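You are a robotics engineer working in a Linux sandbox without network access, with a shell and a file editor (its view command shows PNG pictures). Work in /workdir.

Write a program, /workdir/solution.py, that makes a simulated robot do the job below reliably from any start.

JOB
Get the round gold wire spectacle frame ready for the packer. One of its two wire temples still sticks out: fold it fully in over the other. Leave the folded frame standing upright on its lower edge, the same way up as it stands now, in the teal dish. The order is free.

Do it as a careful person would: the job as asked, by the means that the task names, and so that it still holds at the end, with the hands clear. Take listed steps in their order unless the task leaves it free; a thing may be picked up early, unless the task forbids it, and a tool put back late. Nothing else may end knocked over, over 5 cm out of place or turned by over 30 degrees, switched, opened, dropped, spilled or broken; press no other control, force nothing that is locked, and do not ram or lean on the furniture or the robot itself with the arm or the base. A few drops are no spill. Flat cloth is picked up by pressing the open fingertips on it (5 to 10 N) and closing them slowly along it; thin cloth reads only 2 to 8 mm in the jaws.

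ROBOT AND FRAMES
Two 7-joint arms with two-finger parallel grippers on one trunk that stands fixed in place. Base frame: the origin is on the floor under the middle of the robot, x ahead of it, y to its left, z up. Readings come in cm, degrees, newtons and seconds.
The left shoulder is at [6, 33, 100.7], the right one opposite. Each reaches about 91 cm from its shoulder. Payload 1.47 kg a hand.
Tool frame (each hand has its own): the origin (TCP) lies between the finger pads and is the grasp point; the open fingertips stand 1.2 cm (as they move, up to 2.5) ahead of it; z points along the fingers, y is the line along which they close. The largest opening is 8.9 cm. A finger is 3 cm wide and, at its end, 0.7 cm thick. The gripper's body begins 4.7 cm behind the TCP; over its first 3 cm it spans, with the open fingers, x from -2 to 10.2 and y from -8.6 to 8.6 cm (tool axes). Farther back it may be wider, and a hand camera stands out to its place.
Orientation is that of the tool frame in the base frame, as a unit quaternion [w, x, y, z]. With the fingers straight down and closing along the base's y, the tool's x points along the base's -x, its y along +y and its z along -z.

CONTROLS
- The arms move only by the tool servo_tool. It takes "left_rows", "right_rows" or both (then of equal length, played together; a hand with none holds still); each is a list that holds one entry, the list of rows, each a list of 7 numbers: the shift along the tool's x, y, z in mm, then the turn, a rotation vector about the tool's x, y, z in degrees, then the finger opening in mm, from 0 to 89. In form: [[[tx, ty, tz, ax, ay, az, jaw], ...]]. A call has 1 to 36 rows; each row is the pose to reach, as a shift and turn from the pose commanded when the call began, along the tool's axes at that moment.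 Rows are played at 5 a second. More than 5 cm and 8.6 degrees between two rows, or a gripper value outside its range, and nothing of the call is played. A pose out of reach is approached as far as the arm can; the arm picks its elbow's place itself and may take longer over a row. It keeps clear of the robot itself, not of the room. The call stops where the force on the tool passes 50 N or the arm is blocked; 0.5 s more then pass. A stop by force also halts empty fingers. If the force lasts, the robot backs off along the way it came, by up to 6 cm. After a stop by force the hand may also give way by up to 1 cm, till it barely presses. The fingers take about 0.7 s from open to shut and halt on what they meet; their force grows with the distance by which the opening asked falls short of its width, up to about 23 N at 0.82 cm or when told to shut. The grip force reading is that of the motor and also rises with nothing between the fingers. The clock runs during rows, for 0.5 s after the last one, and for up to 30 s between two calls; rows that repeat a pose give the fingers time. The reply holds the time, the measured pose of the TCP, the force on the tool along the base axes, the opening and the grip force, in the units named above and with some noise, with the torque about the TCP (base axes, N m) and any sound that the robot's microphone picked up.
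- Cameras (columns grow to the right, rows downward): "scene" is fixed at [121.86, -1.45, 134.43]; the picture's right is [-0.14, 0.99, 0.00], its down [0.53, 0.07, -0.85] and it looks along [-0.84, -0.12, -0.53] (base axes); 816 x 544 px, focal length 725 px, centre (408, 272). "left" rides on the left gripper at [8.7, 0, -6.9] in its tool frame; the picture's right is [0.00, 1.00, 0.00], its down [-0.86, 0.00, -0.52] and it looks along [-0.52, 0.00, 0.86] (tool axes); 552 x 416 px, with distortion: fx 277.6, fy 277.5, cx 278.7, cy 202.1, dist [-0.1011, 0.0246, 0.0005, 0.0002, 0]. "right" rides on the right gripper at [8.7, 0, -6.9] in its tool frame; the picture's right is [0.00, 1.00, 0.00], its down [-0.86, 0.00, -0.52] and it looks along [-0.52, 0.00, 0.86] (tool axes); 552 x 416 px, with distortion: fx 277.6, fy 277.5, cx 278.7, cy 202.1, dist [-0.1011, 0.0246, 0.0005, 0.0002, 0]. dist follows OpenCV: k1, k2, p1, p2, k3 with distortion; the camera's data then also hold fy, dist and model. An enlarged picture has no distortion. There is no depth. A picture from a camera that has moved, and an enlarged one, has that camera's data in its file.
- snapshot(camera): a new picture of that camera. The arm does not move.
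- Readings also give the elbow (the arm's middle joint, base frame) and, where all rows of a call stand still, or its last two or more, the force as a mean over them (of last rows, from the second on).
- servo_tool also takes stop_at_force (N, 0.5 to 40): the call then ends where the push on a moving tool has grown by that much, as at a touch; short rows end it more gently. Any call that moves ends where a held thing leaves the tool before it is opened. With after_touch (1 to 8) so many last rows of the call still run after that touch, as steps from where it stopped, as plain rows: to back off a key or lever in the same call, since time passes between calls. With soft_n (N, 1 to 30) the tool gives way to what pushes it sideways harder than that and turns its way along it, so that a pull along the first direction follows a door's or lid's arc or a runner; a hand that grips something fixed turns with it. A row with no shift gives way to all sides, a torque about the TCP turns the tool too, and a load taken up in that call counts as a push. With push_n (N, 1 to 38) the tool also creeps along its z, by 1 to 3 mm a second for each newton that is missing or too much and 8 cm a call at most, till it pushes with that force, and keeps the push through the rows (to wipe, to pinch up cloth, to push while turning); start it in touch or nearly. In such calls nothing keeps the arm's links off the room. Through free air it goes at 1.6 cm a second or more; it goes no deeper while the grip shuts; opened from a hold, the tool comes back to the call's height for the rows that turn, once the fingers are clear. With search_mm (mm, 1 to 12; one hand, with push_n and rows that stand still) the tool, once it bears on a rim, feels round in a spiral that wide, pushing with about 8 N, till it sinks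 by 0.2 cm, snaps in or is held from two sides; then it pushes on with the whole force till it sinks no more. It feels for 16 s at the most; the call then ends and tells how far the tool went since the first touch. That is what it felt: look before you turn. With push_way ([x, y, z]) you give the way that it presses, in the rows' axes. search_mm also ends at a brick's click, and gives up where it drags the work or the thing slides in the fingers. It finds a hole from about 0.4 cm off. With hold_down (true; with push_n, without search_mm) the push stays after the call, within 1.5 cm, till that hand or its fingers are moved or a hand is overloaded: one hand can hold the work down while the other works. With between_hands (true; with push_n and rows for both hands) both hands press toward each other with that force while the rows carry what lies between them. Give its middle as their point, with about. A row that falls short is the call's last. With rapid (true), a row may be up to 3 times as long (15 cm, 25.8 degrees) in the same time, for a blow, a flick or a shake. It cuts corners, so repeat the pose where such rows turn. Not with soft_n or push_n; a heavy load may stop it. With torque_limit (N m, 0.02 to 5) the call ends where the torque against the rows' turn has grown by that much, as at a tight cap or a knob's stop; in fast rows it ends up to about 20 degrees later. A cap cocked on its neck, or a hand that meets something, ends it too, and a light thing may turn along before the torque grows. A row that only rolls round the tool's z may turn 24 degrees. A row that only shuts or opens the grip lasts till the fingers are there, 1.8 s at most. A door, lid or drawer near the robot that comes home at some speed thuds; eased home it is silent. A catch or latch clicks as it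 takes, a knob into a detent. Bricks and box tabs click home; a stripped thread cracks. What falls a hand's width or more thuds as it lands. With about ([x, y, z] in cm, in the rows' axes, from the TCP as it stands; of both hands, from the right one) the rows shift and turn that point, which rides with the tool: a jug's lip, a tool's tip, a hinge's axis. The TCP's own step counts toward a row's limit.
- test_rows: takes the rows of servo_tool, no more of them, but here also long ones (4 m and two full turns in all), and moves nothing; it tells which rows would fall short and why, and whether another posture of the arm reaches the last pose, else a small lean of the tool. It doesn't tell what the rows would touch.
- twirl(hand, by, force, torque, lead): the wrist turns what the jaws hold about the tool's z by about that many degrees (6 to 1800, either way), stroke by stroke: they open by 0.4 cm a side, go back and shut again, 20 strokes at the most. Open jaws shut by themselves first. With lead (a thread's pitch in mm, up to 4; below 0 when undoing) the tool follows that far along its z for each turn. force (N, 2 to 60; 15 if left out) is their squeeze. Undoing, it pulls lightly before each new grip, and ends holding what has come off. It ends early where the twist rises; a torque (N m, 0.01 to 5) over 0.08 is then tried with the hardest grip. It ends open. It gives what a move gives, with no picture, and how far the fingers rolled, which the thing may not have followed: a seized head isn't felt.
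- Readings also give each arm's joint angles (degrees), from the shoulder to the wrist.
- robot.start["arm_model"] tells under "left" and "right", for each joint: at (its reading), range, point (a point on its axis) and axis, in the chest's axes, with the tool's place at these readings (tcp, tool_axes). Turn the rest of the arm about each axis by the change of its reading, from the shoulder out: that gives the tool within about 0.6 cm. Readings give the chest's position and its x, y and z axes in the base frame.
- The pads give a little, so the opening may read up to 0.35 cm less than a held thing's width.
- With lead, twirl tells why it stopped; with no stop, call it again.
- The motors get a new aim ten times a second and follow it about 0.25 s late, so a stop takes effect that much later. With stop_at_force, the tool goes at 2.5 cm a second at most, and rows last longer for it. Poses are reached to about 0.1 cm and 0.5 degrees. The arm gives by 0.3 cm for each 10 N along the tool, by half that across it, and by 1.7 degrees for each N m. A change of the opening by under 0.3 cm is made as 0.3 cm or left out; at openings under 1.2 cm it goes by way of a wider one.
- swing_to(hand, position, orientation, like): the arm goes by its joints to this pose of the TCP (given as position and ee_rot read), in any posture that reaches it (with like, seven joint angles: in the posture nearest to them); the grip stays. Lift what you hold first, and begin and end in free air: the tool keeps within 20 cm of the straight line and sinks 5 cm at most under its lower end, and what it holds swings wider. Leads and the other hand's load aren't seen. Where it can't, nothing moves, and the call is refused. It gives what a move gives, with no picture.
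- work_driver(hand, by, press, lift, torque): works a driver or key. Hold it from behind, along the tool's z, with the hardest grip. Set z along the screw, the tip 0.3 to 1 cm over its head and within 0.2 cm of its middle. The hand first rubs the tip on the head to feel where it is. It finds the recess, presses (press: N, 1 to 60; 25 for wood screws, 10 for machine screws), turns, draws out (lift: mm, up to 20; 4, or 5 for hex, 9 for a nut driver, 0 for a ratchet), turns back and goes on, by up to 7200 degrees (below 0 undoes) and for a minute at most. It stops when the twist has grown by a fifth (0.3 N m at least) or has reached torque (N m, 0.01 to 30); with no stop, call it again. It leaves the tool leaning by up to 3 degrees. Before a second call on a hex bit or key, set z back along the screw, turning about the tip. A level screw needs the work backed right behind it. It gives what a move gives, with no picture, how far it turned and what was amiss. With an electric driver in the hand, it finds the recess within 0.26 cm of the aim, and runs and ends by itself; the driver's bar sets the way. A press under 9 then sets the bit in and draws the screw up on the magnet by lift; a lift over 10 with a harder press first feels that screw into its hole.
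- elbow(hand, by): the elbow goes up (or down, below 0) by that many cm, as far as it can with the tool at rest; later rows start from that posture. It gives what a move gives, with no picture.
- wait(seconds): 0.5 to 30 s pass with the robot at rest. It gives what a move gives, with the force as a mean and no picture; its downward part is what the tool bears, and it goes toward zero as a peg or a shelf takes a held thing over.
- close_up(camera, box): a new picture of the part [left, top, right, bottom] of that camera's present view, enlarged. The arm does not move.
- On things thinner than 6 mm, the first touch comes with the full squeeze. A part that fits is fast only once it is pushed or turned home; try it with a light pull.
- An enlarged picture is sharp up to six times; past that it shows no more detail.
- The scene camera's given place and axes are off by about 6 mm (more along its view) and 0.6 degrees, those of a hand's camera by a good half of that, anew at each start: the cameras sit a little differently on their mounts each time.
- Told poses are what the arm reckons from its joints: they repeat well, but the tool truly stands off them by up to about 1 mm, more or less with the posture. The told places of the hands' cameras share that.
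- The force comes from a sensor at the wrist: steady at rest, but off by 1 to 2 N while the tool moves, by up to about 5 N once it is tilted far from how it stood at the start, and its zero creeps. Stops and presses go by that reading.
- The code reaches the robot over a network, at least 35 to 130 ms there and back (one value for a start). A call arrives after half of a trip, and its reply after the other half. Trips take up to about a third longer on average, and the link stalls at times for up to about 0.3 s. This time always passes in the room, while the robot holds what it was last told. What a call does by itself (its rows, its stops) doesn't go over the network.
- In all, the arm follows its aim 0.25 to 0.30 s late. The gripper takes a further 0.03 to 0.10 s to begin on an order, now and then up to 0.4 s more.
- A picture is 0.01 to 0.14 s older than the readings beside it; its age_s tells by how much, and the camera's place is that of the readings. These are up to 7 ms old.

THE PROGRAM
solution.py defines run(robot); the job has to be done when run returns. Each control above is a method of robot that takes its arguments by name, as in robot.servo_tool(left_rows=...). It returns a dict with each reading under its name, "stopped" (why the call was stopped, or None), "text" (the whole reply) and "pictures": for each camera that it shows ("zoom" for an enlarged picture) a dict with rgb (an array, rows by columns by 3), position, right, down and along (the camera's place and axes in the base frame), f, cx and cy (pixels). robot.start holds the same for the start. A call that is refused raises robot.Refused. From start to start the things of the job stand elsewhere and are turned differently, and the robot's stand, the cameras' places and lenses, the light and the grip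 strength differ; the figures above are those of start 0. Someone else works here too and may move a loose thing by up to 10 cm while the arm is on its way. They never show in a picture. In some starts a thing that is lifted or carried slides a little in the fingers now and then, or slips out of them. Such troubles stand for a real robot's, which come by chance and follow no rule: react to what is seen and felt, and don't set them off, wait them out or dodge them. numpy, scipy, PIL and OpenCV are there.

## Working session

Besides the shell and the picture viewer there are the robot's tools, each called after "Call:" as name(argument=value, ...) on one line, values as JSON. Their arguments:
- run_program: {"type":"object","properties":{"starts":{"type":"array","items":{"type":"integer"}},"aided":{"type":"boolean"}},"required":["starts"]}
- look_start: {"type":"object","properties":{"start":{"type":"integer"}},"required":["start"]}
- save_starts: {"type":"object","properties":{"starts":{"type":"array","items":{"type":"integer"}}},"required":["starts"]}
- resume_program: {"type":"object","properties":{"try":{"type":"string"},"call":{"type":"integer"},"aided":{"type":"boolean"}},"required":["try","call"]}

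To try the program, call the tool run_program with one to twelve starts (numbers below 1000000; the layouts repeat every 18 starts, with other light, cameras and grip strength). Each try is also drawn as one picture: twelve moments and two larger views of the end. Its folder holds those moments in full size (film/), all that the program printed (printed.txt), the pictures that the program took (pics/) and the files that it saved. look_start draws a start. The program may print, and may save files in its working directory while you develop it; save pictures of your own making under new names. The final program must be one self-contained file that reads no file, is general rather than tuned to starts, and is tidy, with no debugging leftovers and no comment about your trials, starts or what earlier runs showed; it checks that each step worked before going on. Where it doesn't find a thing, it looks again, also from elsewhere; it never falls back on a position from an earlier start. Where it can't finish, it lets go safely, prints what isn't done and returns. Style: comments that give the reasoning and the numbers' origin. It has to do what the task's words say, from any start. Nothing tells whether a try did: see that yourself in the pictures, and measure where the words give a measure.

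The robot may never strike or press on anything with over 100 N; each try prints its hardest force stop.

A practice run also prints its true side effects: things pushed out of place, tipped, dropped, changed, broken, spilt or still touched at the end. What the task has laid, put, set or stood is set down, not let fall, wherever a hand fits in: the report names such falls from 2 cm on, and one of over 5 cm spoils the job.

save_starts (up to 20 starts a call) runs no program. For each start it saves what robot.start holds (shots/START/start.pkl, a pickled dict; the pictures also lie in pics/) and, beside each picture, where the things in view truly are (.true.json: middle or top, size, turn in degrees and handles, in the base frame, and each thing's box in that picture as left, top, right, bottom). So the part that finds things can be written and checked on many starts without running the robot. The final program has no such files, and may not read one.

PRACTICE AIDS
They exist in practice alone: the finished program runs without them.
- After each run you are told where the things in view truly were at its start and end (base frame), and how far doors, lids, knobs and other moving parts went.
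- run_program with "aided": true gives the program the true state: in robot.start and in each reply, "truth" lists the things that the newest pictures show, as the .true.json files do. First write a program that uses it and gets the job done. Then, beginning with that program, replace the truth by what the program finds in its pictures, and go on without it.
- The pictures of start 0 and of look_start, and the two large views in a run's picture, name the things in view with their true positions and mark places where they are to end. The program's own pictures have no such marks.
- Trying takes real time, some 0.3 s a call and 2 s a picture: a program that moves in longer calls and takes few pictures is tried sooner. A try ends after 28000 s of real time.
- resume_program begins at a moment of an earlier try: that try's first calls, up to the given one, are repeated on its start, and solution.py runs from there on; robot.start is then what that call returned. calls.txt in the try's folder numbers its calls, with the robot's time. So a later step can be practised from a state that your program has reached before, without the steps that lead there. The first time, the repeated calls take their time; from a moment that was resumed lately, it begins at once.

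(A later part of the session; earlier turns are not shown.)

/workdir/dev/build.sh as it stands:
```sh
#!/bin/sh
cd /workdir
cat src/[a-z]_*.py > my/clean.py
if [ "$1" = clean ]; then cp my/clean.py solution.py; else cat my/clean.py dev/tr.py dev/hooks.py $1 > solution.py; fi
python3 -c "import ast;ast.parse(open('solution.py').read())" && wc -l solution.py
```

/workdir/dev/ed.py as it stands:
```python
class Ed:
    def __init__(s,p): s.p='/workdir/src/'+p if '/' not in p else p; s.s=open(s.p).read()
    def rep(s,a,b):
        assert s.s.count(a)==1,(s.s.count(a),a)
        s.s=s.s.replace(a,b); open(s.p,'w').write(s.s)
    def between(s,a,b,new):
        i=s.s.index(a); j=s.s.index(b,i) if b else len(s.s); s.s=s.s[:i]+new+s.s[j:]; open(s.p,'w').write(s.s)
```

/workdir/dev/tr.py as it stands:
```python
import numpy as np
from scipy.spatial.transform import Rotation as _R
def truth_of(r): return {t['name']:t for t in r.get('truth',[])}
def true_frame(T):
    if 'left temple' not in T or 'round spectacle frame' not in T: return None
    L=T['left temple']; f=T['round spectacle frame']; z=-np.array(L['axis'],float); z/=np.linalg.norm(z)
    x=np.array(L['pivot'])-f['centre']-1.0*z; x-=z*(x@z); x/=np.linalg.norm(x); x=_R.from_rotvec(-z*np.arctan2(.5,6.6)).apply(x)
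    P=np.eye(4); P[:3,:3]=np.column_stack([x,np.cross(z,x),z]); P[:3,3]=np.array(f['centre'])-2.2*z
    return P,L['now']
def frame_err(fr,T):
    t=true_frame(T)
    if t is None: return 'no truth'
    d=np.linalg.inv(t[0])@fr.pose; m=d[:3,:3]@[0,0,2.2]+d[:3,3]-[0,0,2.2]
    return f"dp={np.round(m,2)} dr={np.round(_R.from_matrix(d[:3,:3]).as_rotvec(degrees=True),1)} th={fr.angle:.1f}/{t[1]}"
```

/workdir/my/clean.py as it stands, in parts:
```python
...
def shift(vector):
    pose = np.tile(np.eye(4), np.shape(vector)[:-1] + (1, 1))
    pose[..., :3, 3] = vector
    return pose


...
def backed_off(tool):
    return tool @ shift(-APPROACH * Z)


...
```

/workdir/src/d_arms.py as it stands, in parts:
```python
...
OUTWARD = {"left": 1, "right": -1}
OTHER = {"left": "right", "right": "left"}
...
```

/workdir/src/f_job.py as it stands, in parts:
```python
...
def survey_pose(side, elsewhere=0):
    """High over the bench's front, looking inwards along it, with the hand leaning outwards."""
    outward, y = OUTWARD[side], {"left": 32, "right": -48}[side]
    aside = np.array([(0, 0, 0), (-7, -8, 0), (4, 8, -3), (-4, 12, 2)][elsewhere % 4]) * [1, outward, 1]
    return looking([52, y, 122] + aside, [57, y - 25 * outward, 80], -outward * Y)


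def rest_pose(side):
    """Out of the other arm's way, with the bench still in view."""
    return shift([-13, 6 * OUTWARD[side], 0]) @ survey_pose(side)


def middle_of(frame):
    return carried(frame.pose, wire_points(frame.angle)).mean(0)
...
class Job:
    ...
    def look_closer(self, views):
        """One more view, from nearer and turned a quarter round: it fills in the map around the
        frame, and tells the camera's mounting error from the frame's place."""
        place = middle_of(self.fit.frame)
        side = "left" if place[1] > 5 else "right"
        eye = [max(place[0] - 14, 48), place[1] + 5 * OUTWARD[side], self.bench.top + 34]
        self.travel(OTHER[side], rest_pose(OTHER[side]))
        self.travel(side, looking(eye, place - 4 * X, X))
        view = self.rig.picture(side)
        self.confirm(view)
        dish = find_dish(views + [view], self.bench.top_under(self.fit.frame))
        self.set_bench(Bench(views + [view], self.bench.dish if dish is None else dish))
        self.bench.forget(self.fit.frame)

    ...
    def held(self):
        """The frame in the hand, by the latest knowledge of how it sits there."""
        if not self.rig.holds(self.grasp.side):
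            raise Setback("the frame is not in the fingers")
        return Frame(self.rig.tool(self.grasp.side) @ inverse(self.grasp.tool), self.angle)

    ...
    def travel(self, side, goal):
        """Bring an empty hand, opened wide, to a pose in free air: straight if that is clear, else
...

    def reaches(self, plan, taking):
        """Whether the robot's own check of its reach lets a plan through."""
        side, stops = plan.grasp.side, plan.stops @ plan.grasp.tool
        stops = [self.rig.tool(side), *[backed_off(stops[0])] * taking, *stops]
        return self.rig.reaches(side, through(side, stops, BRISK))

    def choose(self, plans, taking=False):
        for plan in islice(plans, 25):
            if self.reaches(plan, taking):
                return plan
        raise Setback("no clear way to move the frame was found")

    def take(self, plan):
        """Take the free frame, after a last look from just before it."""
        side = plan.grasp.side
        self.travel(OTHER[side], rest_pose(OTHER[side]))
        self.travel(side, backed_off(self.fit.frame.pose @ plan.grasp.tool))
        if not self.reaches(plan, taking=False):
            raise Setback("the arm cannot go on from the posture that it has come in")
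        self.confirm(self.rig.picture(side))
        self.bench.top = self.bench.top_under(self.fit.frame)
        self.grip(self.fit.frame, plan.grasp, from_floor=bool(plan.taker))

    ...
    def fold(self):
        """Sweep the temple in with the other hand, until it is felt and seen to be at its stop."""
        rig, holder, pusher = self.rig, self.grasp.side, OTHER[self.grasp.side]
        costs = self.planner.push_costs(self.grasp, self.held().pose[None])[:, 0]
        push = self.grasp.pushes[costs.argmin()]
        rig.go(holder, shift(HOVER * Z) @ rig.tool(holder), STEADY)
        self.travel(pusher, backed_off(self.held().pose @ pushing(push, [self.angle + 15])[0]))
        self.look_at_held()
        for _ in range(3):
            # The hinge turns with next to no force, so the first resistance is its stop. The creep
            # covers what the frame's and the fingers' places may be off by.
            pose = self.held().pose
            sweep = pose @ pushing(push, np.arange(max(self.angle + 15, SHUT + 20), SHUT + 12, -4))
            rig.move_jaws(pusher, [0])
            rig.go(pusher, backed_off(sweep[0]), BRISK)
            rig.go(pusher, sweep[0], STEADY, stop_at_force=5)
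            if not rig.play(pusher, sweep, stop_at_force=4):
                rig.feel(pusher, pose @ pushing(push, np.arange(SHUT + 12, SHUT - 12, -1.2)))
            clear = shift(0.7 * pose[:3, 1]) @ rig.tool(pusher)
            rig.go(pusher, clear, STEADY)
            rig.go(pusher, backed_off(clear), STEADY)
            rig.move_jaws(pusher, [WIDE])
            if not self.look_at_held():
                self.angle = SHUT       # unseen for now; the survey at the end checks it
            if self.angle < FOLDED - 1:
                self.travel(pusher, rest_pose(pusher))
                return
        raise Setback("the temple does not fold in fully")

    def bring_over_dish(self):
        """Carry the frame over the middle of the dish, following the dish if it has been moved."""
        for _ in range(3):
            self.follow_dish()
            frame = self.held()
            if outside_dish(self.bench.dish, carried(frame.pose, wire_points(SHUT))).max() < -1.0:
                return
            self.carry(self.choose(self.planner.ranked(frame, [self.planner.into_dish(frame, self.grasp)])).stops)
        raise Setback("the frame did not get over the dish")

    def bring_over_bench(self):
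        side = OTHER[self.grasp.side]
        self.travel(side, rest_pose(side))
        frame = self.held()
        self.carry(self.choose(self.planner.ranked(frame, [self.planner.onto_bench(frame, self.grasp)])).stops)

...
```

```bash
cd /workdir; dev/edit <<'EOF'
from ed import Ed
e=Ed('f_job.py')
e.rep('''    def choose(self, plans, taking=False):
        for plan in islice(plans, 25):
            if self.reaches(plan, taking):
''','''    def choose(self, plans, taking=False):
        """The first plan that is in reach, with the other arm already taken out of its way."""
        for plan in islice(plans, 25):
            self.rest(OTHER[plan.grasp.side])
            if self.reaches(plan, taking):
''')
e.rep('''        side = plan.grasp.side
        self.travel(OTHER[side], rest_pose(OTHER[side]))
        self.travel(side, backed_off(self.fit''','''        side = plan.grasp.side
        self.travel(side, backed_off(self.fit''')
e.rep('''        side = OTHER[self.grasp.side]
        self.travel(side, rest_pose(side))
        frame = self.held()
''','''        frame = self.held()
''')
e.rep('''        self.travel(OTHER[side], rest_pose(OTHER[side]))
''','''        self.rest(OTHER[side])
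''')
e.rep('''                self.travel(pusher, rest_pose(pusher))
''','''                self.rest(pusher)
''')
e.rep('''def rest_pose(side):
    """Out of the other arm's way, with the bench still in view."""
    return shift([-13, 6 * OUTWARD[side], 0]) @ survey_pose(side)


''','')
e.rep('''    def reaches(self, plan, taking):
''','''    def rest(self, side):
        """Bring an empty hand out of the other arm's way, with the bench still in its view."""
        self.travel(side, shift([-13, 6 * OUTWARD[side], 0]) @ survey_pose(side))

    def reaches(self, plan, taking):
''')
EOF
grep -n "rest_pose\|self.rest(" src/*.py dev/drop.py dev/hooks.py; dev/build.sh; cat dev/drop.py
```

```text
src/f_job.py:109:        self.rest(OTHER[side])
src/f_job.py:194:            self.rest(OTHER[plan.grasp.side])
src/f_job.py:286:                self.rest(pusher)
1378 solution.py


# ======================= simulated slip-out =======================
_D={'done':False}
_carry=Job.carry
def _dropping(self,stops):
    if not _D['done'] and len(stops)>1 and (self.angle<FOLDED)==DROP_FOLDED:
        _D['done']=True
        rig,grasp=self.rig,self.grasp
        rnd=np.random.default_rng(int(rig.robot.start['pictures']['scene']['rgb'].sum()))
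        poses=through(grasp.side,[rig.tool(grasp.side),*(stops[1:]@grasp.tool)],STEADY,pivot(grasp))
        n=rnd.integers(3,len(poses)); log('DROP at',n,'of',len(poses))
        rig.play(grasp.side,poses[:n])
        rig.opening[grasp.side]=10*rig.width(grasp.side)+5
        rig.play(grasp.side,poses[n:n+2]); rig.move_jaws(grasp.side,[rig.opening[grasp.side]]*3); rig.move_jaws(grasp.side,[0])
        self.look_at_held()
        stops=np.array([stops[-1],stops[-1]])
    return _carry(self,stops)
Job.carry=_dropping
DROP_FOLDED=False
```

Call:
run_program(starts=[24667,275,503,568])

```text
start 24667: the program ran to its end; ended at 164 s after 117 calls; force stops 0; side effects: none; picture: runs/027_start24667/film.png
truly, at the start (base frame, cm): left temple middle [49.5, 6.5, 78.4], turned to 89.8 degrees (shut 8.0, open 90.0); round spectacle frame middle [59.0, 2.3, 82.0], turned 107.0 degrees; washed dish middle [63.0, 22.0, 81.1], turned 0.0 degrees; right temple middle [58.1, 3.9, 82.0], turned to 0.0 degrees (shut 0.0, open 90.0); glasses case lid middle [61.0, -30.0, 84.8], turned to -0.0 degrees (shut 0.0, open 100.0); glasses case middle [61.0, -30.0, 81.4], turned -90.0 degrees; parts scale tare button middle [73.3, 30.5, 84.5], slid to -0.0 (shut 0.0, open 0.4); parts scale power switch middle [73.2, 50.0, 83.5], turned to -0.0 degrees (shut 0.0, open 20.0); white inner box middle [59.0, 25.8, 64.8], turned -90.0 degrees; white inner box middle [59.0, 44.2, 64.8], turned -90.0 degrees; packing bench left drawer middle [67.0, 35.0, 64.8], slid to 0.0 (shut 0.0, open 34.0)
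truly, at the end (base frame, cm): left temple middle [61.8, 20.1, 82.8], turned to 8.0 degrees (shut 8.0, open 90.0); round spectacle frame middle [63.8, 21.4, 82.6], turned 80.0 degrees; washed dish middle [63.0, 22.0, 81.1], turned 0.0 degrees; right temple middle [63.6, 23.3, 82.8], turned to 0.0 degrees (shut 0.0, open 90.0); glasses case lid middle [61.0, -30.0, 84.8], turned to -0.0 degrees (shut 0.0, open 100.0); parts scale tare button middle [73.3, 30.5, 84.5], slid to -0.0 (shut 0.0, open 0.4); glasses case middle [61.0, -30.0, 81.4], turned -90.0 degrees; parts scale power switch middle [73.2, 50.0, 83.5], turned to -0.0 degrees (shut 0.0, open 20.0); label printer power switch middle [85.2, -47.2, 84.1], turned to -0.0 degrees (shut 0.0, open 20.0); label printer print button middle [90.2, -61.0, 94.6], slid to -0.0 (shut 0.0, open 0.4)
truly, parts that move: left temple turns from 8 (shut) to 90 (open) degrees: 89.8 at the start, 8 to 90 on the way, 8 at the end; right temple turns from 0 (shut) to 90 (open) degrees: 0 at the start, 0 to 0 on the way, 0 at the end; glasses case lid turns from 0 (shut) to 100 (open) degrees: -0 at the start, -0 to -0 on the way, -0 at the end; parts scale tare button slides from 0 (shut) to 4 (open) mm: -0 at the start, -0 to -0 on the way, -0 at the end; parts scale power switch turns from 0 (shut) to 20 (open) degrees: -0 at the start, -0 to -0 on the way, -0 at the end; packing bench left drawer slides from 0 (shut) to 340 (open) mm: 0 at the start, 0 to 0 on the way, 0 at the end; label printer power switch turns from 0 (shut) to 20 (open) degrees: -0 at the start, -0 to -0 on the way, -0 at the end; label printer print button slides from 0 (shut) to 4 (open) mm: -0 at the start, -0 to -0 on the way, -0 at the end
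Done: the folded frame stands upright in the dish.

start 275: the program ran to its end; ended at 131 s after 100 calls; force stops 0; side effects: none; picture: runs/027_start275/film.png
truly, at the start (base frame, cm): left temple middle [69.3, -8.3, 82.4], turned to 90.0 degrees (shut 8.0, open 90.0); round spectacle frame middle [59.9, -14.0, 82.2], turned -22.0 degrees; washed dish middle [53.0, 12.0, 81.1], turned 0.0 degrees; glasses case lid middle [51.0, -40.0, 84.8], turned to -0.0 degrees (shut 0.0, open 100.0); glasses case middle [51.0, -40.0, 81.4], turned -90.0 degrees; right temple middle [61.7, -14.2, 82.4], turned to 0.0 degrees (shut 0.0, open 90.0); parts scale tare button middle [63.3, 20.5, 84.5], slid to -0.0 (shut 0.0, open 0.4)
truly, at the end (base frame, cm): left temple middle [53.3, 13.7, 82.8], turned to 8.0 degrees (shut 8.0, open 90.0); round spectacle frame middle [52.1, 11.7, 82.6], turned -78.0 degrees; washed dish middle [53.0, 12.0, 81.1], turned 0.0 degrees; glasses case lid middle [51.0, -40.0, 84.8], turned to -0.0 degrees (shut 0.0, open 100.0); parts scale tare button middle [63.3, 20.5, 84.5], slid to -0.0 (shut 0.0, open 0.4); parts scale power switch middle [63.2, 40.0, 83.5], turned to -0.0 degrees (shut 0.0, open 20.0); glasses case middle [51.0, -40.0, 81.4], turned -90.0 degrees; right temple middle [53.0, 10.1, 82.8], turned to 0.0 degrees (shut 0.0, open 90.0); parts scale pan middle [82.0, 30.0, 88.8], slid to -0.0 (shut -0.1, open 1.2); label printer power switch middle [75.2, -57.2, 84.1], turned to -0.0 degrees (shut 0.0, open 20.0)
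truly, parts that move: left temple turns from 8 (shut) to 90 (open) degrees: 90 at the start, 8 to 90 on the way, 8 at the end; glasses case lid turns from 0 (shut) to 100 (open) degrees: -0 at the start, -0 to -0 on the way, -0 at the end; right temple turns from 0 (shut) to 90 (open) degrees: 0 at the start, 0 to 0 on the way, 0 at the end; parts scale tare button slides from 0 (shut) to 4 (open) mm: -0 at the start, -0 to -0 on the way, -0 at the end; parts scale power switch turns from 0 (shut) to 20 (open) degrees: -0 at the start, -0 to -0 on the way, -0 at the end; parts scale pan slides from -1 (shut) to 12 (open) mm: -0 at the start, -0 to -0 on the way, -0 at the end; label printer print button slides from 0 (shut) to 4 (open) mm: -0 at the start, -0 to -0 on the way, -0 at the end; label printer power switch turns from 0 (shut) to 20 (open) degrees: -0 at the start, -0 to -0 on the way, -0 at the end
Done: the folded frame stands upright in the dish.

start 503: the program ran to its end; ended at 203 s after 145 calls; force stops 0; side effects: none; picture: runs/027_start503/film.png
truly, at the start (base frame, cm): left temple middle [52.0, -19.6, 72.0], turned to 90.0 degrees (shut 8.0, open 90.0); round spectacle frame middle [58.6, -22.1, 80.5], turned 142.0 degrees; washed dish middle [68.0, 7.0, 81.1], turned 0.0 degrees; right temple middle [57.0, -21.2, 80.1], turned to -0.0 degrees (shut 0.0, open 90.0); glasses case lid middle [66.0, -45.0, 84.8], turned to -0.0 degrees (shut 0.0, open 100.0)
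truly, at the end (base frame, cm): left temple middle [69.4, 10.3, 82.8], turned to 8.0 degrees (shut 8.0, open 90.0); round spectacle frame middle [68.3, 8.2, 82.6], turned -75.0 degrees; washed dish middle [68.0, 7.0, 81.1], turned 0.0 degrees; glasses case lid middle [66.0, -45.0, 84.8], turned to -0.0 degrees (shut 0.0, open 100.0); glasses case middle [66.0, -45.0, 81.4], turned -90.0 degrees; parts scale power switch middle [78.2, 35.0, 83.5], turned to -0.0 degrees (shut 0.0, open 20.0); parts scale tare button middle [78.3, 15.5, 84.5], slid to -0.0 (shut 0.0, open 0.4); right temple middle [69.2, 6.6, 82.8], turned to 0.0 degrees (shut 0.0, open 90.0)
truly, parts that move: left temple turns from 8 (shut) to 90 (open) degrees: 90 at the start, 8 to 90 on the way, 8 at the end; right temple turns from 0 (shut) to 90 (open) degrees: -0 at the start, -0 to 1.1 on the way, 0 at the end; glasses case lid turns from 0 (shut) to 100 (open) degrees: -0 at the start, -0 to -0 on the way, -0 at the end; parts scale power switch turns from 0 (shut) to 20 (open) degrees: -0 at the start, -0 to -0 on the way, -0 at the end; parts scale tare button slides from 0 (shut) to 4 (open) mm: -0 at the start, -0 to -0 on the way, -0 at the end; packing bench left drawer slides from 0 (shut) to 340 (open) mm: 0 at the start, 0 to 0 on the way, 0 at the end; parts scale pan slides from -1 (shut) to 12 (open) mm: -0 at the start, -0 to -0 on the way, -0 at the end; bar code reader power switch turns from 0 (shut) to 20 (open) degrees: -0 at the start, -0 to -0 on the way, -0 at the end
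Done: the folded frame stands upright in the dish.

start 568: the program ran to its end; ended at 158 s after 114 calls; force stops 0; side effects: none; picture: runs/027_start568/film.png
truly, at the start (base frame, cm): left temple middle [79.8, -48.2, 82.4], turned to 90.0 degrees (shut 8.0, open 90.0); round spectacle frame middle [75.7, -38.0, 82.2], turned -121.0 degrees; washed dish middle [68.0, 7.0, 81.1], turned 0.0 degrees; glasses case lid middle [66.0, -45.0, 84.8], turned to -0.0 degrees (shut 0.0, open 100.0); glasses case middle [66.0, -45.0, 81.4], turned -90.0 degrees; right temple middle [75.2, -39.7, 82.4], turned to 0.0 degrees (shut 0.0, open 90.0); parts scale tare button middle [78.3, 15.5, 84.5], slid to -0.0 (shut 0.0, open 0.4)
truly, at the end (base frame, cm): left temple middle [68.5, 9.4, 82.8], turned to 8.0 degrees (shut 8.0, open 90.0); round spectacle frame middle [67.2, 7.4, 82.6], turned -78.0 degrees; washed dish middle [68.0, 7.0, 81.1], turned 0.0 degrees; glasses case lid middle [66.0, -45.0, 84.8], turned to -0.0 degrees (shut 0.0, open 100.0); glasses case middle [66.0, -45.0, 81.4], turned -90.0 degrees; parts scale power switch middle [78.1, 35.0, 83.5], turned to -0.0 degrees (shut 0.0, open 20.0); parts scale tare button middle [78.3, 15.5, 84.5], slid to -0.0 (shut 0.0, open 0.4); right temple middle [68.0, 5.7, 82.8], turned to 0.0 degrees (shut 0.0, open 90.0)
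truly, parts that move: left temple turns from 8 (shut) to 90 (open) degrees: 90 at the start, 8 to 90 on the way, 8 at the end; glasses case lid turns from 0 (shut) to 100 (open) degrees: -0 at the start, -0 to -0 on the way, -0 at the end; right temple turns from 0 (shut) to 90 (open) degrees: 0 at the start, 0 to 0 on the way, 0 at the end; parts scale tare button slides from 0 (shut) to 4 (open) mm: -0 at the start, -0 to -0 on the way, -0 at the end; parts scale power switch turns from 0 (shut) to 20 (open) degrees: -0 at the start, -0 to -0 on the way, -0 at the end; label printer power switch turns from 0 (shut) to 20 (open) degrees: -0 at the start, -0 to -0 on the way, -0 at the end; bar code reader power switch turns from 0 (shut) to 20 (open) degrees: -0 at the start, -0 to -0 on the way, -0 at the end; packing bench left drawer slides from 0 (shut) to 340 (open) mm: 0 at the start, 0 to 0 on the way, 0 at the end
Done: the folded frame stands upright in the dish.
```

```bash
cd /workdir; grep -E "test_rows|CHOOSE|SETBACK|REFUSED|IS_GOOD False" runs/027_*/log.txt | cut -c10-190; dev/build.sh clean; grep -nE "log\(|pickle|truth|Proxy|open\(" solution.py; awk '{ if (length($0)>118) print FNR": "length($0) }' solution.py; tail -4 solution.py; md5sum solution.py; python3 -c "print([40014+k*(18*53+1) for k in range(18)], [(40014+k*955)%18 for k in range(18)])"
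```

```text
start24667/log.txt:[  19.4 #15] CHOOSE right lens-1 tilt-15 flip+1 open31 c0.1 [] folds=False taker=None stops=4 to [64.6 -3.  84.3] yaw 75
start24667/log.txt:[  78.9 #52] CHOOSE right lens-1 tilt-45 flip+1 open30 c2.7 [(20, 1), (30, 1), (37, 1)] folds=True taker=None stops=1 to [64.7 -3.2 80.2] yaw 76
start24667/log.txt:[ 138.5 #93] CHOOSE right lens-1 tilt-43 flip+1 open30 c2.7 [(20, 1), (30, 1), (37, 1)] folds=False taker=None stops=4 to [63.6 21.5 84.3] yaw 79
start275/log.txt:[  38.1 #20] CHOOSE left lens-1 tilt-35 flip+1 open30 c1.0 [(37, 1)] folds=True taker=None stops=4 to [ 51.9 -12.   84. ] yaw -75
start275/log.txt:[ 106.3 #74] CHOOSE left lens-1 tilt-35 flip+1 open30 c1.0 [(37, 1)] folds=False taker=None stops=4 to [52.2 11.7 83.9] yaw -78
start503/log.txt:[  18.1 #13] CHOOSE right lens+1 tilt-37 flip-1 open58 c2.4 [] folds=False taker=left lens-1 tilt-15 flip+1 open31 c0.0 [] stops=3 to [ 59.7 -13.3  89.6] yaw -60
start503/log.txt:[  78.0 #50] CHOOSE left lens-1 tilt-15 flip+1 open31 c0.0 [] folds=False taker=None stops=4 to [ 60.9 -12.   84.1] yaw -58
start503/log.txt:[ 117.6 #75] CHOOSE left lens-1 tilt-45 flip+1 open30 c2.7 [(20, 1), (30, 1), (37, 1)] folds=True taker=None stops=4 to [ 60.7 -12.   84.5] yaw -90
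start503/log.txt:[ 180.6 #123] CHOOSE left lens-1 tilt-45 flip+1 open30 c2.7 [(20, 1), (30, 1), (37, 1)] folds=False taker=None stops=4 to [68.4  8.  84.5] yaw -75
start568/log.txt:[  22.8 #14] CHOOSE right lens-1 tilt25 flip-1 open31 c2.6 [] folds=False taker=None stops=5 to [ 60.5 -12.   83.9] yaw -105
start568/log.txt:[  82.1 #49] CHOOSE left lens-1 tilt-45 flip+1 open30 c2.9 [(20, 1), (30, 1), (37, 1)] folds=True taker=None stops=1 to [ 60.6 -12.3  79.8] yaw -102
start568/log.txt:[ 134.8 #90] CHOOSE left lens-1 tilt-44 flip+1 open30 c2.9 [(20, 1), (30, 1), (37, 1)] folds=False taker=None stops=4 to [67.1  7.8 83.8] yaw -79
1310 solution.py


def run(robot):
    Job(robot).run()
b0b15afee1dab64e90110fa3bfebb4d8  solution.py
[40014, 40969, 41924, 42879, 43834, 44789, 45744, 46699, 47654, 48609, 49564, 50519, 51474, 52429, 53384, 54339, 55294, 56249] [0, 1, 2, 3, 4, 5, 6, 7, 8, 9, 10, 11, 12, 13, 14, 15, 16, 17]
```

Call:
run_program(starts=[48609,49564,50519,51474,52429,53384,54339,55294,56249])

```text
start 48609: the program ran to its end; ended at 149 s after 110 calls; force stops 0; side effects: none; picture: runs/028_start48609/film.png
truly, at the start (base frame, cm): left temple middle [81.3, -44.9, 82.4], turned to 90.0 degrees (shut 8.0, open 90.0); round spectacle frame middle [81.3, -33.8, 82.2], turned -144.0 degrees; washed dish middle [73.0, 12.0, 81.1], turned 0.0 degrees; glasses case lid middle [71.0, -40.0, 84.8], turned to -0.0 degrees (shut 0.0, open 100.0); glasses case middle [71.0, -40.0, 81.4], turned -90.0 degrees; right temple middle [80.2, -35.3, 82.4], turned to 0.0 degrees (shut 0.0, open 90.0); parts scale tare button middle [83.3, 20.5, 84.5], slid to -0.0 (shut 0.0, open 0.4); white inner box middle [69.0, 15.8, 64.8], turned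 -90.0 degrees
truly, at the end (base frame, cm): left temple middle [72.8, 13.0, 82.8], turned to 8.0 degrees (shut 8.0, open 90.0); round spectacle frame middle [72.2, 10.7, 82.6], turned -60.0 degrees; washed dish middle [73.0, 12.0, 81.1], turned 0.0 degrees; glasses case lid middle [71.0, -40.0, 84.8], turned to -0.0 degrees (shut 0.0, open 100.0); glasses case middle [71.0, -40.0, 81.4], turned -90.0 degrees; right temple middle [73.5, 9.4, 82.8], turned to 0.0 degrees (shut 0.0, open 90.0); parts scale tare button middle [83.3, 20.5, 84.5], slid to -0.0 (shut 0.0, open 0.4); parts scale power switch middle [83.1, 40.0, 83.5], turned to -0.0 degrees (shut 0.0, open 20.0)
truly, parts that move: left temple turns from 8 (shut) to 90 (open) degrees: 90 at the start, 8 to 90 on the way, 8 at the end; glasses case lid turns from 0 (shut) to 100 (open) degrees: -0 at the start, -0 to -0 on the way, -0 at the end; right temple turns from 0 (shut) to 90 (open) degrees: 0 at the start, 0 to 0 on the way, 0 at the end; parts scale tare button slides from 0 (shut) to 4 (open) mm: -0 at the start, -0 to -0 on the way, -0 at the end; parts scale power switch turns from 0 (shut) to 20 (open) degrees: -0 at the start, -0 to -0 on the way, -0 at the end; label printer power switch turns from 0 (shut) to 20 (open) degrees: -0 at the start, -0 to -0 on the way, -0 at the end; bar code reader power switch turns from 0 (shut) to 20 (open) degrees: -0 at the start, -0 to -0 on the way, -0 at the end; label printer lid turns from 0 (shut) to 98 (open) degrees: -0 at the start, -0 to -0 on the way, -0 at the end
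Done: the folded frame stands upright in the dish.

start 49564: the program ran to its end; ended at 155 s after 113 calls; force stops 0; side effects: none; picture: runs/028_start49564/film.png
truly, at the start (base frame, cm): left temple middle [79.8, -48.2, 82.4], turned to 90.0 degrees (shut 8.0, open 90.0); round spectacle frame middle [75.7, -38.0, 82.2], turned -121.0 degrees; washed dish middle [68.0, 7.0, 81.1], turned 0.0 degrees; parts scale tare button middle [78.3, 15.5, 84.5], slid to -0.0 (shut 0.0, open 0.4); glasses case lid middle [66.0, -45.0, 84.8], turned to -0.0 degrees (shut 0.0, open 100.0); glasses case middle [66.0, -45.0, 81.4], turned -90.0 degrees; white inner box middle [64.0, 10.8, 64.8], turned -90.0 degrees
truly, at the end (base frame, cm): left temple middle [68.2, 8.3, 82.8], turned to 8.0 degrees (shut 8.0, open 90.0); round spectacle frame middle [67.0, 6.3, 82.6], turned -77.0 degrees; washed dish middle [68.0, 7.0, 81.1], turned 0.0 degrees; glasses case lid middle [65.7, -44.9, 84.8], turned to -0.0 degrees (shut 0.0, open 100.0); glasses case middle [65.7, -44.9, 81.4], turned -88.0 degrees; parts scale power switch middle [78.1, 35.0, 83.5], turned to -0.0 degrees (shut 0.0, open 20.0); parts scale tare button middle [78.3, 15.5, 84.5], slid to -0.0 (shut 0.0, open 0.4); right temple middle [67.8, 4.7, 82.8], turned to 0.0 degrees (shut 0.0, open 90.0)
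truly, parts that move: left temple turns from 8 (shut) to 90 (open) degrees: 90 at the start, 8 to 90 on the way, 8 at the end; parts scale tare button slides from 0 (shut) to 4 (open) mm: -0 at the start, -0 to -0 on the way, -0 at the end; glasses case lid turns from 0 (shut) to 100 (open) degrees: -0 at the start, -0 to -0 on the way, -0 at the end; parts scale power switch turns from 0 (shut) to 20 (open) degrees: -0 at the start, -0 to -0 on the way, -0 at the end; right temple turns from 0 (shut) to 90 (open) degrees: 0 at the start, 0 to 0 on the way, 0 at the end; label printer power switch turns from 0 (shut) to 20 (open) degrees: -0 at the start, -0 to -0 on the way, -0 at the end; bar code reader power switch turns from 0 (shut) to 20 (open) degrees: -0 at the start, -0 to -0 on the way, -0 at the end; label printer print button slides from 0 (shut) to 4 (open) mm: -0 at the start, -0 to -0 on the way, -0 at the end
Done: the folded frame stands upright in the dish.

start 50519: the program ran to its end; ended at 224 s after 159 calls; force stops 0; side effects: none; picture: runs/028_start50519/film.png
truly, at the start (base frame, cm): left temple middle [62.8, -16.8, 82.4], turned to 90.0 degrees (shut 8.0, open 90.0); round spectacle frame middle [70.1, -8.4, 82.2], turned 176.0 degrees; washed dish middle [58.0, 7.0, 81.1], turned 0.0 degrees; parts scale tare button middle [68.3, 15.5, 84.5], slid to -0.0 (shut 0.0, open 0.4); glasses case lid middle [56.0, -45.0, 84.8], turned to -0.0 degrees (shut 0.0, open 100.0); right temple middle [68.2, -8.7, 82.4], turned to 0.0 degrees (shut 0.0, open 90.0)
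truly, at the end (base frame, cm): left temple middle [59.0, 6.7, 82.8], turned to 8.0 degrees (shut 8.0, open 90.0); round spectacle frame middle [57.4, 4.9, 82.6], turned -87.0 degrees; washed dish middle [58.0, 7.0, 81.1], turned 0.0 degrees; glasses case lid middle [56.0, -45.0, 84.8], turned to -0.0 degrees (shut 0.0, open 100.0); glasses case middle [56.0, -45.0, 81.4], turned -90.0 degrees; parts scale power switch middle [68.2, 35.0, 83.5], turned to -0.0 degrees (shut 0.0, open 20.0); parts scale tare button middle [68.3, 15.5, 84.5], slid to -0.0 (shut 0.0, open 0.4); right temple middle [58.0, 3.1, 82.8], turned to 0.0 degrees (shut 0.0, open 90.0); parts scale pan middle [87.0, 25.0, 88.8], slid to -0.0 (shut -0.1, open 1.2); label printer power switch middle [80.2, -62.2, 84.1], turned to -0.0 degrees (shut 0.0, open 20.0)
truly, parts that move: left temple turns from 8 (shut) to 90 (open) degrees: 90 at the start, 8 to 90 on the way, 8 at the end; parts scale tare button slides from 0 (shut) to 4 (open) mm: -0 at the start, -0 to -0 on the way, -0 at the end; glasses case lid turns from 0 (shut) to 100 (open) degrees: -0 at the start, -0 to -0 on the way, -0 at the end; right temple turns from 0 (shut) to 90 (open) degrees: 0 at the start, 0 to 0.5 on the way, 0 at the end; parts scale power switch turns from 0 (shut) to 20 (open) degrees: -0 at the start, -0 to -0 on the way, -0 at the end; parts scale pan slides from -1 (shut) to 12 (open) mm: -0 at the start, -0 to -0 on the way, -0 at the end; label printer power switch turns from 0 (shut) to 20 (open) degrees: -0 at the start, -0 to -0 on the way, -0 at the end; bar code reader power switch turns from 0 (shut) to 20 (open) degrees: -0 at the start, -0 to -0 on the way, -0 at the end
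Done: the folded frame stands upright in the dish.

start 51474: the program ran to its end; ended at 163 s after 122 calls; force stops 0; side effects: none; picture: runs/028_start51474/film.png
truly, at the start (base frame, cm): left temple middle [78.9, -7.1, 82.4], turned to 90.0 degrees (shut 8.0, open 90.0); round spectacle frame middle [83.1, -17.3, 82.2], turned 59.0 degrees; washed dish middle [68.0, 7.0, 81.1], turned 0.0 degrees
truly, at the end (base frame, cm): left temple middle [69.3, 9.2, 82.8], turned to 8.0 degrees (shut 8.0, open 90.0); round spectacle frame middle [67.9, 7.3, 82.6], turned -82.0 degrees; washed dish middle [68.0, 7.0, 81.1], turned 0.0 degrees; glasses case lid middle [66.0, -45.0, 84.8], turned to -0.0 degrees (shut 0.0, open 100.0); glasses case middle [66.0, -45.0, 81.4], turned -90.0 degrees; parts scale power switch middle [78.2, 35.0, 83.5], turned to -0.0 degrees (shut 0.0, open 20.0); parts scale tare button middle [78.3, 15.5, 84.5], slid to -0.0 (shut 0.0, open 0.4); right temple middle [68.7, 5.6, 82.8], turned to 0.0 degrees (shut 0.0, open 90.0)
truly, parts that move: left temple turns from 8 (shut) to 90 (open) degrees: 90 at the start, 8 to 90 on the way, 8 at the end; parts scale power switch turns from 0 (shut) to 20 (open) degrees: -0 at the start, -0 to -0 on the way, -0 at the end; parts scale tare button slides from 0 (shut) to 4 (open) mm: -0 at the start, -0 to -0 on the way, -0 at the end; glasses case lid turns from 0 (shut) to 100 (open) degrees: -0 at the start, -0 to -0 on the way, -0 at the end; right temple turns from 0 (shut) to 90 (open) degrees: 0 at the start, 0 to 0 on the way, 0 at the end; bar code reader power switch turns from 0 (shut) to 20 (open) degrees: -0 at the start, -0 to -0 on the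 way, -0 at the end; label printer power switch turns from 0 (shut) to 20 (open) degrees: -0 at the start, -0 to -0 on the way, -0 at the end; packing bench left drawer slides from 0 (shut) to 340 (open) mm: 0 at the start, 0 to 0 on the way, 0 at the end
Done: the folded frame stands upright in the dish.

start 52429: the program ran to its end; ended at 105 s after 83 calls; force stops 0; side effects: none; picture: runs/028_start52429/film.png
truly, at the start (base frame, cm): left temple middle [62.5, 1.6, 82.4], turned to 90.0 degrees (shut 8.0, open 90.0); round spectacle frame middle [71.3, -5.0, 82.2], turned 90.0 degrees; washed dish middle [68.0, 22.0, 81.1], turned 0.0 degrees; glasses case lid middle [66.0, -30.0, 84.8], turned to -0.0 degrees (shut 0.0, open 100.0)
truly, at the end (base frame, cm): left temple middle [66.7, 21.6, 82.8], turned to 8.0 degrees (shut 8.0, open 90.0); round spectacle frame middle [69.0, 22.2, 82.6], turned 58.0 degrees; washed dish middle [68.0, 22.0, 81.1], turned 0.0 degrees; right temple middle [69.6, 23.9, 82.8], turned to 0.0 degrees (shut 0.0, open 90.0); glasses case lid middle [66.0, -30.0, 84.8], turned to -0.0 degrees (shut 0.0, open 100.0); parts scale tare button middle [78.3, 30.5, 84.5], slid to -0.0 (shut 0.0, open 0.4); glasses case middle [66.0, -30.0, 81.4], turned -90.0 degrees; parts scale power switch middle [78.1, 50.0, 83.5], turned to -0.0 degrees (shut 0.0, open 20.0)
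truly, parts that move: left temple turns from 8 (shut) to 90 (open) degrees: 90 at the start, 8 to 90 on the way, 8 at the end; glasses case lid turns from 0 (shut) to 100 (open) degrees: -0 at the start, -0 to -0 on the way, -0 at the end; parts scale tare button slides from 0 (shut) to 4 (open) mm: -0 at the start, -0 to -0 on the way, -0 at the end; parts scale power switch turns from 0 (shut) to 20 (open) degrees: -0 at the start, -0 to -0 on the way, -0 at the end; right temple turns from 0 (shut) to 90 (open) degrees: 0 at the start, 0 to 0 on the way, 0 at the end; label printer power switch turns from 0 (shut) to 20 (open) degrees: -0 at the start, -0 to -0 on the way, -0 at the end; bar code reader power switch turns from 0 (shut) to 20 (open) degrees: -0 at the start, -0 to -0 on the way, -0 at the end; packing bench left drawer slides from 0 (shut) to 340 (open) mm: 0 at the start, 0 to 0 on the way, 0 at the end
Done: the folded frame stands upright in the dish.

start 53384: the program ran to its end; ended at 122 s after 88 calls; force stops 0; side effects: none; picture: runs/028_start53384/film.png
truly, at the start (base frame, cm): left temple middle [49.4, -2.8, 82.2], turned to 90.0 degrees (shut 8.0, open 90.0); round spectacle frame middle [57.6, -10.2, 82.2], turned 84.0 degrees; washed dish middle [58.0, 12.0, 81.1], turned 0.0 degrees; parts scale tare button middle [68.3, 20.5, 84.5], slid to -0.0 (shut 0.0, open 0.4); right temple middle [57.3, -8.4, 82.4], turned to 0.0 degrees (shut 0.0, open 90.0); parts scale power switch middle [68.1, 40.0, 83.5], turned to -0.0 degrees (shut 0.0, open 20.0); glasses case lid middle [56.0, -40.0, 84.8], turned to -0.0 degrees (shut 0.0, open 100.0); white inner box middle [54.0, 15.8, 64.8], turned -90.0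 degrees; glasses case middle [56.0, -40.0, 81.4], turned -90.0 degrees; white inner box middle [54.0, 34.2, 64.8], turned -90.0 degrees
truly, at the end (base frame, cm): left temple middle [57.8, 10.7, 82.8], turned to 8.0 degrees (shut 8.0, open 90.0); round spectacle frame middle [59.2, 12.6, 82.6], turned 97.0 degrees; washed dish middle [58.0, 12.0, 81.1], turned 0.0 degrees; glasses case lid middle [56.0, -40.0, 84.8], turned to -0.0 degrees (shut 0.0, open 100.0); glasses case middle [56.0, -40.0, 81.4], turned -90.0 degrees; parts scale tare button middle [68.3, 20.5, 84.5], slid to -0.0 (shut 0.0, open 0.4); right temple middle [58.5, 14.3, 82.8], turned to 0.0 degrees (shut 0.0, open 90.0); parts scale power switch middle [68.1, 40.0, 83.5], turned to -0.0 degrees (shut 0.0, open 20.0); label printer power switch middle [80.2, -57.2, 84.1], turned to -0.0 degrees (shut 0.0, open 20.0); parts scale pan middle [87.0, 30.0, 88.8], slid to -0.0 (shut -0.1, open 1.2)
truly, parts that move: left temple turns from 8 (shut) to 90 (open) degrees: 90 at the start, 8 to 90 on the way, 8 at the end; parts scale tare button slides from 0 (shut) to 4 (open) mm: -0 at the start, -0 to -0 on the way, -0 at the end; right temple turns from 0 (shut) to 90 (open) degrees: 0 at the start, 0 to 0 on the way, 0 at the end; parts scale power switch turns from 0 (shut) to 20 (open) degrees: -0 at the start, -0 to -0 on the way, -0 at the end; glasses case lid turns from 0 (shut) to 100 (open) degrees: -0 at the start, -0 to -0 on the way, -0 at the end; parts scale pan slides from -1 (shut) to 12 (open) mm: -0 at the start, -0 to -0 on the way, -0 at the end; label printer power switch turns from 0 (shut) to 20 (open) degrees: -0 at the start, -0 to -0 on the way, -0 at the end; label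 printer print button slides from 0 (shut) to 4 (open) mm: -0 at the start, -0 to -0 on the way, -0 at the end
Done: the folded frame stands upright in the dish.

start 54339: the program ran to its end; ended at 155 s after 113 calls; force stops 0; side effects: none; picture: runs/028_start54339/film.png
truly, at the start (base frame, cm): left temple middle [65.8, -35.2, 82.4], turned to 90.0 degrees (shut 8.0, open 90.0); round spectacle frame middle [74.9, -28.9, 82.2], turned 161.0 degrees; washed dish middle [68.0, 2.0, 81.1], turned 0.0 degrees; parts scale tare button middle [78.3, 10.5, 84.5], slid to -0.0 (shut 0.0, open 0.4); white inner box middle [64.0, 5.8, 64.8], turned -90.0 degrees; glasses case lid middle [66.0, -50.0, 84.8], turned to -0.0 degrees (shut 0.0, open 100.0); parts scale power switch middle [78.1, 30.0, 83.5], turned to -0.0 degrees (shut 0.0, open 20.0); white inner box middle [64.0, 24.2, 64.8], turned -90.0 degrees; packing bench left drawer middle [72.0, 15.0, 64.8], slid to 0.0 (shut 0.0, open 34.0)
truly, at the end (base frame, cm): left temple middle [69.2, 3.6, 82.8], turned to 8.0 degrees (shut 8.0, open 90.0); round spectacle frame middle [67.8, 1.7, 82.6], turned -81.0 degrees; washed dish middle [68.0, 2.0, 81.1], turned 0.0 degrees; glasses case lid middle [66.0, -50.0, 84.8], turned to -0.0 degrees (shut 0.0, open 100.0); glasses case middle [66.0, -50.0, 81.4], turned -90.0 degrees; parts scale power switch middle [78.1, 30.0, 83.5], turned to -0.0 degrees (shut 0.0, open 20.0); parts scale tare button middle [78.3, 10.5, 84.5], slid to -0.0 (shut 0.0, open 0.4); right temple middle [68.6, 0.0, 82.8], turned to 0.0 degrees (shut 0.0, open 90.0)
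truly, parts that move: left temple turns from 8 (shut) to 90 (open) degrees: 90 at the start, 8 to 90 on the way, 8 at the end; parts scale tare button slides from 0 (shut) to 4 (open) mm: -0 at the start, -0 to -0 on the way, -0 at the end; glasses case lid turns from 0 (shut) to 100 (open) degrees: -0 at the start, -0 to -0 on the way, -0 at the end; parts scale power switch turns from 0 (shut) to 20 (open) degrees: -0 at the start, -0 to -0 on the way, -0 at the end; packing bench left drawer slides from 0 (shut) to 340 (open) mm: 0 at the start, 0 to 0 on the way, 0 at the end; right temple turns from 0 (shut) to 90 (open) degrees: 0 at the start, 0 to 0 on the way, 0 at the end; bar code reader power switch turns from 0 (shut) to 20 (open) degrees: -0 at the start, -0 to -0 on the way, -0 at the end; label printer power switch turns from 0 (shut) to 20 (open) degrees: -0 at the start, -0 to -0 on the way, -0 at the end
Done: the folded frame stands upright in the dish.

start 55294: the program ran to its end; ended at 165 s after 116 calls; force stops 0; side effects: none; picture: runs/028_start55294/film.png
truly, at the start (base frame, cm): left temple middle [69.5, -10.6, 82.4], turned to 90.0 degrees (shut 8.0, open 90.0); round spectacle frame middle [76.2, -1.8, 82.2], turned 179.0 degrees; washed dish middle [73.0, 22.0, 81.1], turned 0.0 degrees; glasses case lid middle [71.0, -30.0, 84.8], turned to -0.0 degrees (shut 0.0, open 100.0); right temple middle [74.4, -2.2, 82.4], turned to 0.0 degrees (shut 0.0, open 90.0)
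truly, at the end (base frame, cm): left temple middle [73.8, 24.4, 82.8], turned to 8.0 degrees (shut 8.0, open 90.0); round spectacle frame middle [72.6, 22.4, 82.6], turned -78.0 degrees; washed dish middle [73.0, 22.0, 81.1], turned 0.0 degrees; glasses case lid middle [71.0, -30.0, 84.8], turned to -0.0 degrees (shut 0.0, open 100.0); right temple middle [73.4, 20.8, 82.8], turned to 0.0 degrees (shut 0.0, open 90.0); glasses case middle [71.0, -30.0, 81.4], turned -90.0 degrees; parts scale tare button middle [83.3, 30.5, 84.5], slid to -0.0 (shut 0.0, open 0.4)
truly, parts that move: left temple turns from 8 (shut) to 90 (open) degrees: 90 at the start, 8 to 90 on the way, 8 at the end; glasses case lid turns from 0 (shut) to 100 (open) degrees: -0 at the start, -0 to -0 on the way, -0 at the end; right temple turns from 0 (shut) to 90 (open) degrees: 0 at the start, 0 to 0 on the way, 0 at the end; parts scale tare button slides from 0 (shut) to 4 (open) mm: -0 at the start, -0 to -0 on the way, -0 at the end; packing bench left drawer slides from 0 (shut) to 340 (open) mm: 0 at the start, 0 to 0 on the way, 0 at the end; bar code reader power switch turns from 0 (shut) to 20 (open) degrees: -0 at the start, -0 to -0 on the way, -0 at the end; parts scale power switch turns from 0 (shut) to 20 (open) degrees: -0 at the start, -0 to -0 on the way, -0 at the end; parts scale pan slides from -1 (shut) to 12 (open) mm: -0 at the start, -0 to -0 on the way, -0 at the end
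Done: the folded frame stands upright in the dish.

start 56249: the program ran to its end; ended at 205 s after 151 calls; force stops 0; side effects: none; picture: runs/028_start56249/film.png
truly, at the start (base frame, cm): left temple middle [52.0, -19.6, 72.0], turned to 90.0 degrees (shut 8.0, open 90.0); round spectacle frame middle [58.6, -22.1, 80.5], turned 142.0 degrees; washed dish middle [68.0, 7.0, 81.1], turned 0.0 degrees; right temple middle [57.0, -21.2, 80.1], turned to -0.0 degrees (shut 0.0, open 90.0); glasses case lid middle [66.0, -45.0, 84.8], turned to -0.0 degrees (shut 0.0, open 100.0); glasses case middle [66.0, -45.0, 81.4], turned -90.0 degrees
truly, at the end (base frame, cm): left temple middle [66.8, 8.0, 82.8], turned to 8.0 degrees (shut 8.0, open 90.0); round spectacle frame middle [65.6, 6.0, 82.6], turned -76.0 degrees; washed dish middle [68.0, 7.0, 81.1], turned 0.0 degrees; glasses case lid middle [66.0, -45.0, 84.8], turned to -0.0 degrees (shut 0.0, open 100.0); glasses case middle [66.0, -45.0, 81.4], turned -90.0 degrees; parts scale power switch middle [78.2, 35.0, 83.5], turned to -0.0 degrees (shut 0.0, open 20.0); parts scale tare button middle [78.3, 15.5, 84.5], slid to -0.0 (shut 0.0, open 0.4); right temple middle [66.5, 4.4, 82.8], turned to 0.0 degrees (shut 0.0, open 90.0)
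truly, parts that move: left temple turns from 8 (shut) to 90 (open) degrees: 90 at the start, 8 to 90 on the way, 8 at the end; right temple turns from 0 (shut) to 90 (open) degrees: -0 at the start, -0 to 0.5 on the way, 0 at the end; glasses case lid turns from 0 (shut) to 100 (open) degrees: -0 at the start, -0 to -0 on the way, -0 at the end; parts scale power switch turns from 0 (shut) to 20 (open) degrees: -0 at the start, -0 to -0 on the way, -0 at the end; parts scale tare button slides from 0 (shut) to 4 (open) mm: -0 at the start, -0 to -0 on the way, -0 at the end; label printer power switch turns from 0 (shut) to 20 (open) degrees: -0 at the start, -0 to -0 on the way, -0 at the end; bar code reader power switch turns from 0 (shut) to 20 (open) degrees: -0 at the start, -0 to -0 on the way, -0 at the end; packing bench left drawer slides from 0 (shut) to 340 (open) mm: 0 at the start, 0 to 0 on the way, 0 at the end
Done: the folded frame stands upright in the dish.
```

```bash
cd /workdir; md5sum solution.py my/clean.py runs/028_start49564/solution.py; ls runs | tail -12; python3 dev/t12.py runs/028_start49564 "(66,-45)" | cut -c1-120
```

```text
b0b15afee1dab64e90110fa3bfebb4d8  solution.py
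b0b15afee1dab64e90110fa3bfebb4d8  my/clean.py
b0b15afee1dab64e90110fa3bfebb4d8  runs/028_start49564/solution.py
027_start275
027_start503
027_start568
028_start48609
028_start49564
028_start50519
028_start51474
028_start52429
028_start53384
028_start54339
028_start55294
028_start56249
plan time 2.4
top 79.68368394537237 frame [ 75.68 -37.85  79.69] -121.17519629756629 right 31.312223581830825 2.6305701912868775 False
[ 75.68 -37.85  79.69] -121
[ 75.68 -37.85  83.68] -121
[ 75.7  -37.86  83.68] -121
[ 63.36 -12.    83.68] -90
approach hand [np.float64(5.01), np.float64(4.12), np.float64(3.97), np.float64(2.46)]
[ 77.14 -35.59  85.61] wire 2.99 [6.64 0.02 3.2 ] hand 3.41 [-3.5 -5.  -5. ]
[ 77.14 -35.59  86.61] wire 2.99 [6.64 0.02 3.2 ] hand 4.39 [-3.5 -5.  -5. ]
[ 77.14 -35.59  87.61] wire 3.03 [6.64 0.02 3.2 ] hand 5.37 [-3.5 -5.  -5. ]
[ 77.14 -35.59  88.6 ] wire 3.32 [ 5.87 -0.07  2.02] hand 6.1 [-1.5 -1.9  0.9]
[ 77.12 -35.58  88.61] wire 3.32 [ 5.87 -0.07  2.02] hand 6.09 [-1.5 -1.9  0.9]
[ 76.55 -34.47  88.61] wire 2.92 [ 5.87 -0.07  2.02] hand 5.89 [-1.5 -1.9  0.9]
[ 75.99 -33.36  88.61] wire 2.52 [ 5.83 -0.07  1.84] hand 5.94 [-1.5 -1.9  0.9]
[ 75.42 -32.26  88.61] wire 2.12 [ 5.83 -0.07  1.84] hand 6.19 [-1.5  -1.9  -0.55]
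[ 74.85 -31.15  88.61] wire 1.73 [ 5.83 -0.07  1.84] hand 6.62 [-1.5  -1.9  -0.55]
[ 74.28 -30.05  88.61] wire 1.33 [ 5.83 -0.07  1.84] hand 6.88 [-3.5  -1.67 -5.  ]
[ 73.71 -28.94  88.61] wire 0.94 [ 5.83 -0.07  1.84] hand 7.25 [-3.5  -1.67 -5.  ]
[ 73.14 -27.84  88.61] wire 1.15 [ 5.87 -0.07  2.02] hand 7.64 [-3.5  0.  -5. ]
[ 72.57 -26.74  88.61] wire 1.89 [6.62 0.5  3.2 ] hand 8.15 [-3.5  0.  -5. ]
[ 72.   -25.64  88.61] wire 2.51 [6.62 1.1  3.2 ] hand 8.72 [-3.5   1.67 -5.  ]
[ 71.43 -24.55  88.61] wire 3.27 [6.62 1.71 3.2 ] hand 9.32 [-6.   1.8 -9. ]
[ 70.86 -23.45  88.61] wire 4.11 [6.62 2.31 3.2 ] hand 9.67 [-6.   1.8 -9. ]
[ 70.29 -22.35  88.61] wire 5.01 [6.61 2.92 3.2 ] hand 10.13 [-6.   1.8 -9. ]
[ 69.71 -21.26  88.61] wire 5.96 [6.61 3.52 3.2 ] hand 10.7 [-6.   1.8 -9. ]
[ 69.14 -20.17  88.61] wire 6.94 [6.61 3.92 3.2 ] hand 11.35 [-6.   1.8 -9. ]
[ 68.57 -19.08  88.61] wire 7.96 [6.61 4.33 3.2 ] hand 12.06 [-6.   1.8 -9. ]
000000000000000000000000000000000000000000000000
000000000000000000000000000000000000000000000000
000000000000000000000000000000000000000000000000
000000000000000000000000000000000000000000000000
000000000000000000000000000000000000000000000000
000000000000000000000000000000000000000000000000
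000000000000000000000000000000000000000000000000
000000000000000000000000000000000000000000000000
00000000006666777888899999####0#0#00000000000000
00013400566677777888899999########00000000000000
0000230566667777788889999############00000000000
00001346666677778888899999###########00000000000
00001235666677778888899999###########00000000000
000001356667777778888999999#########000000000000
00000135666677777888889999###########00000000000
0000013566667777788888999999####9####00000000000
000001356666677778888888999899999999900000000000
000001356666677777788777888788888888000000000000
000001345666666766677766777667777670000000000000
000001234555555655566655566655666000000000000000
000000123444444554444444444444110000000000000000
000000012222223332333223222000000000000000000000
000000000010011100111000000000000000000000000000
000000000000000000000000000000000000000000000000
000000000000000000000000000000000000000000000000
000000000000000000000000000000000000000000000000
000000000000000000000000000000000000000000000000
000000000000000000000000000000000000000000000000
000000000000000000000000000000000000000000000000
000000000000000000000000000000000000000000000000
000000000000000000000000000000000000000000000000
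000000000000000000000000000000000000000000000000
```

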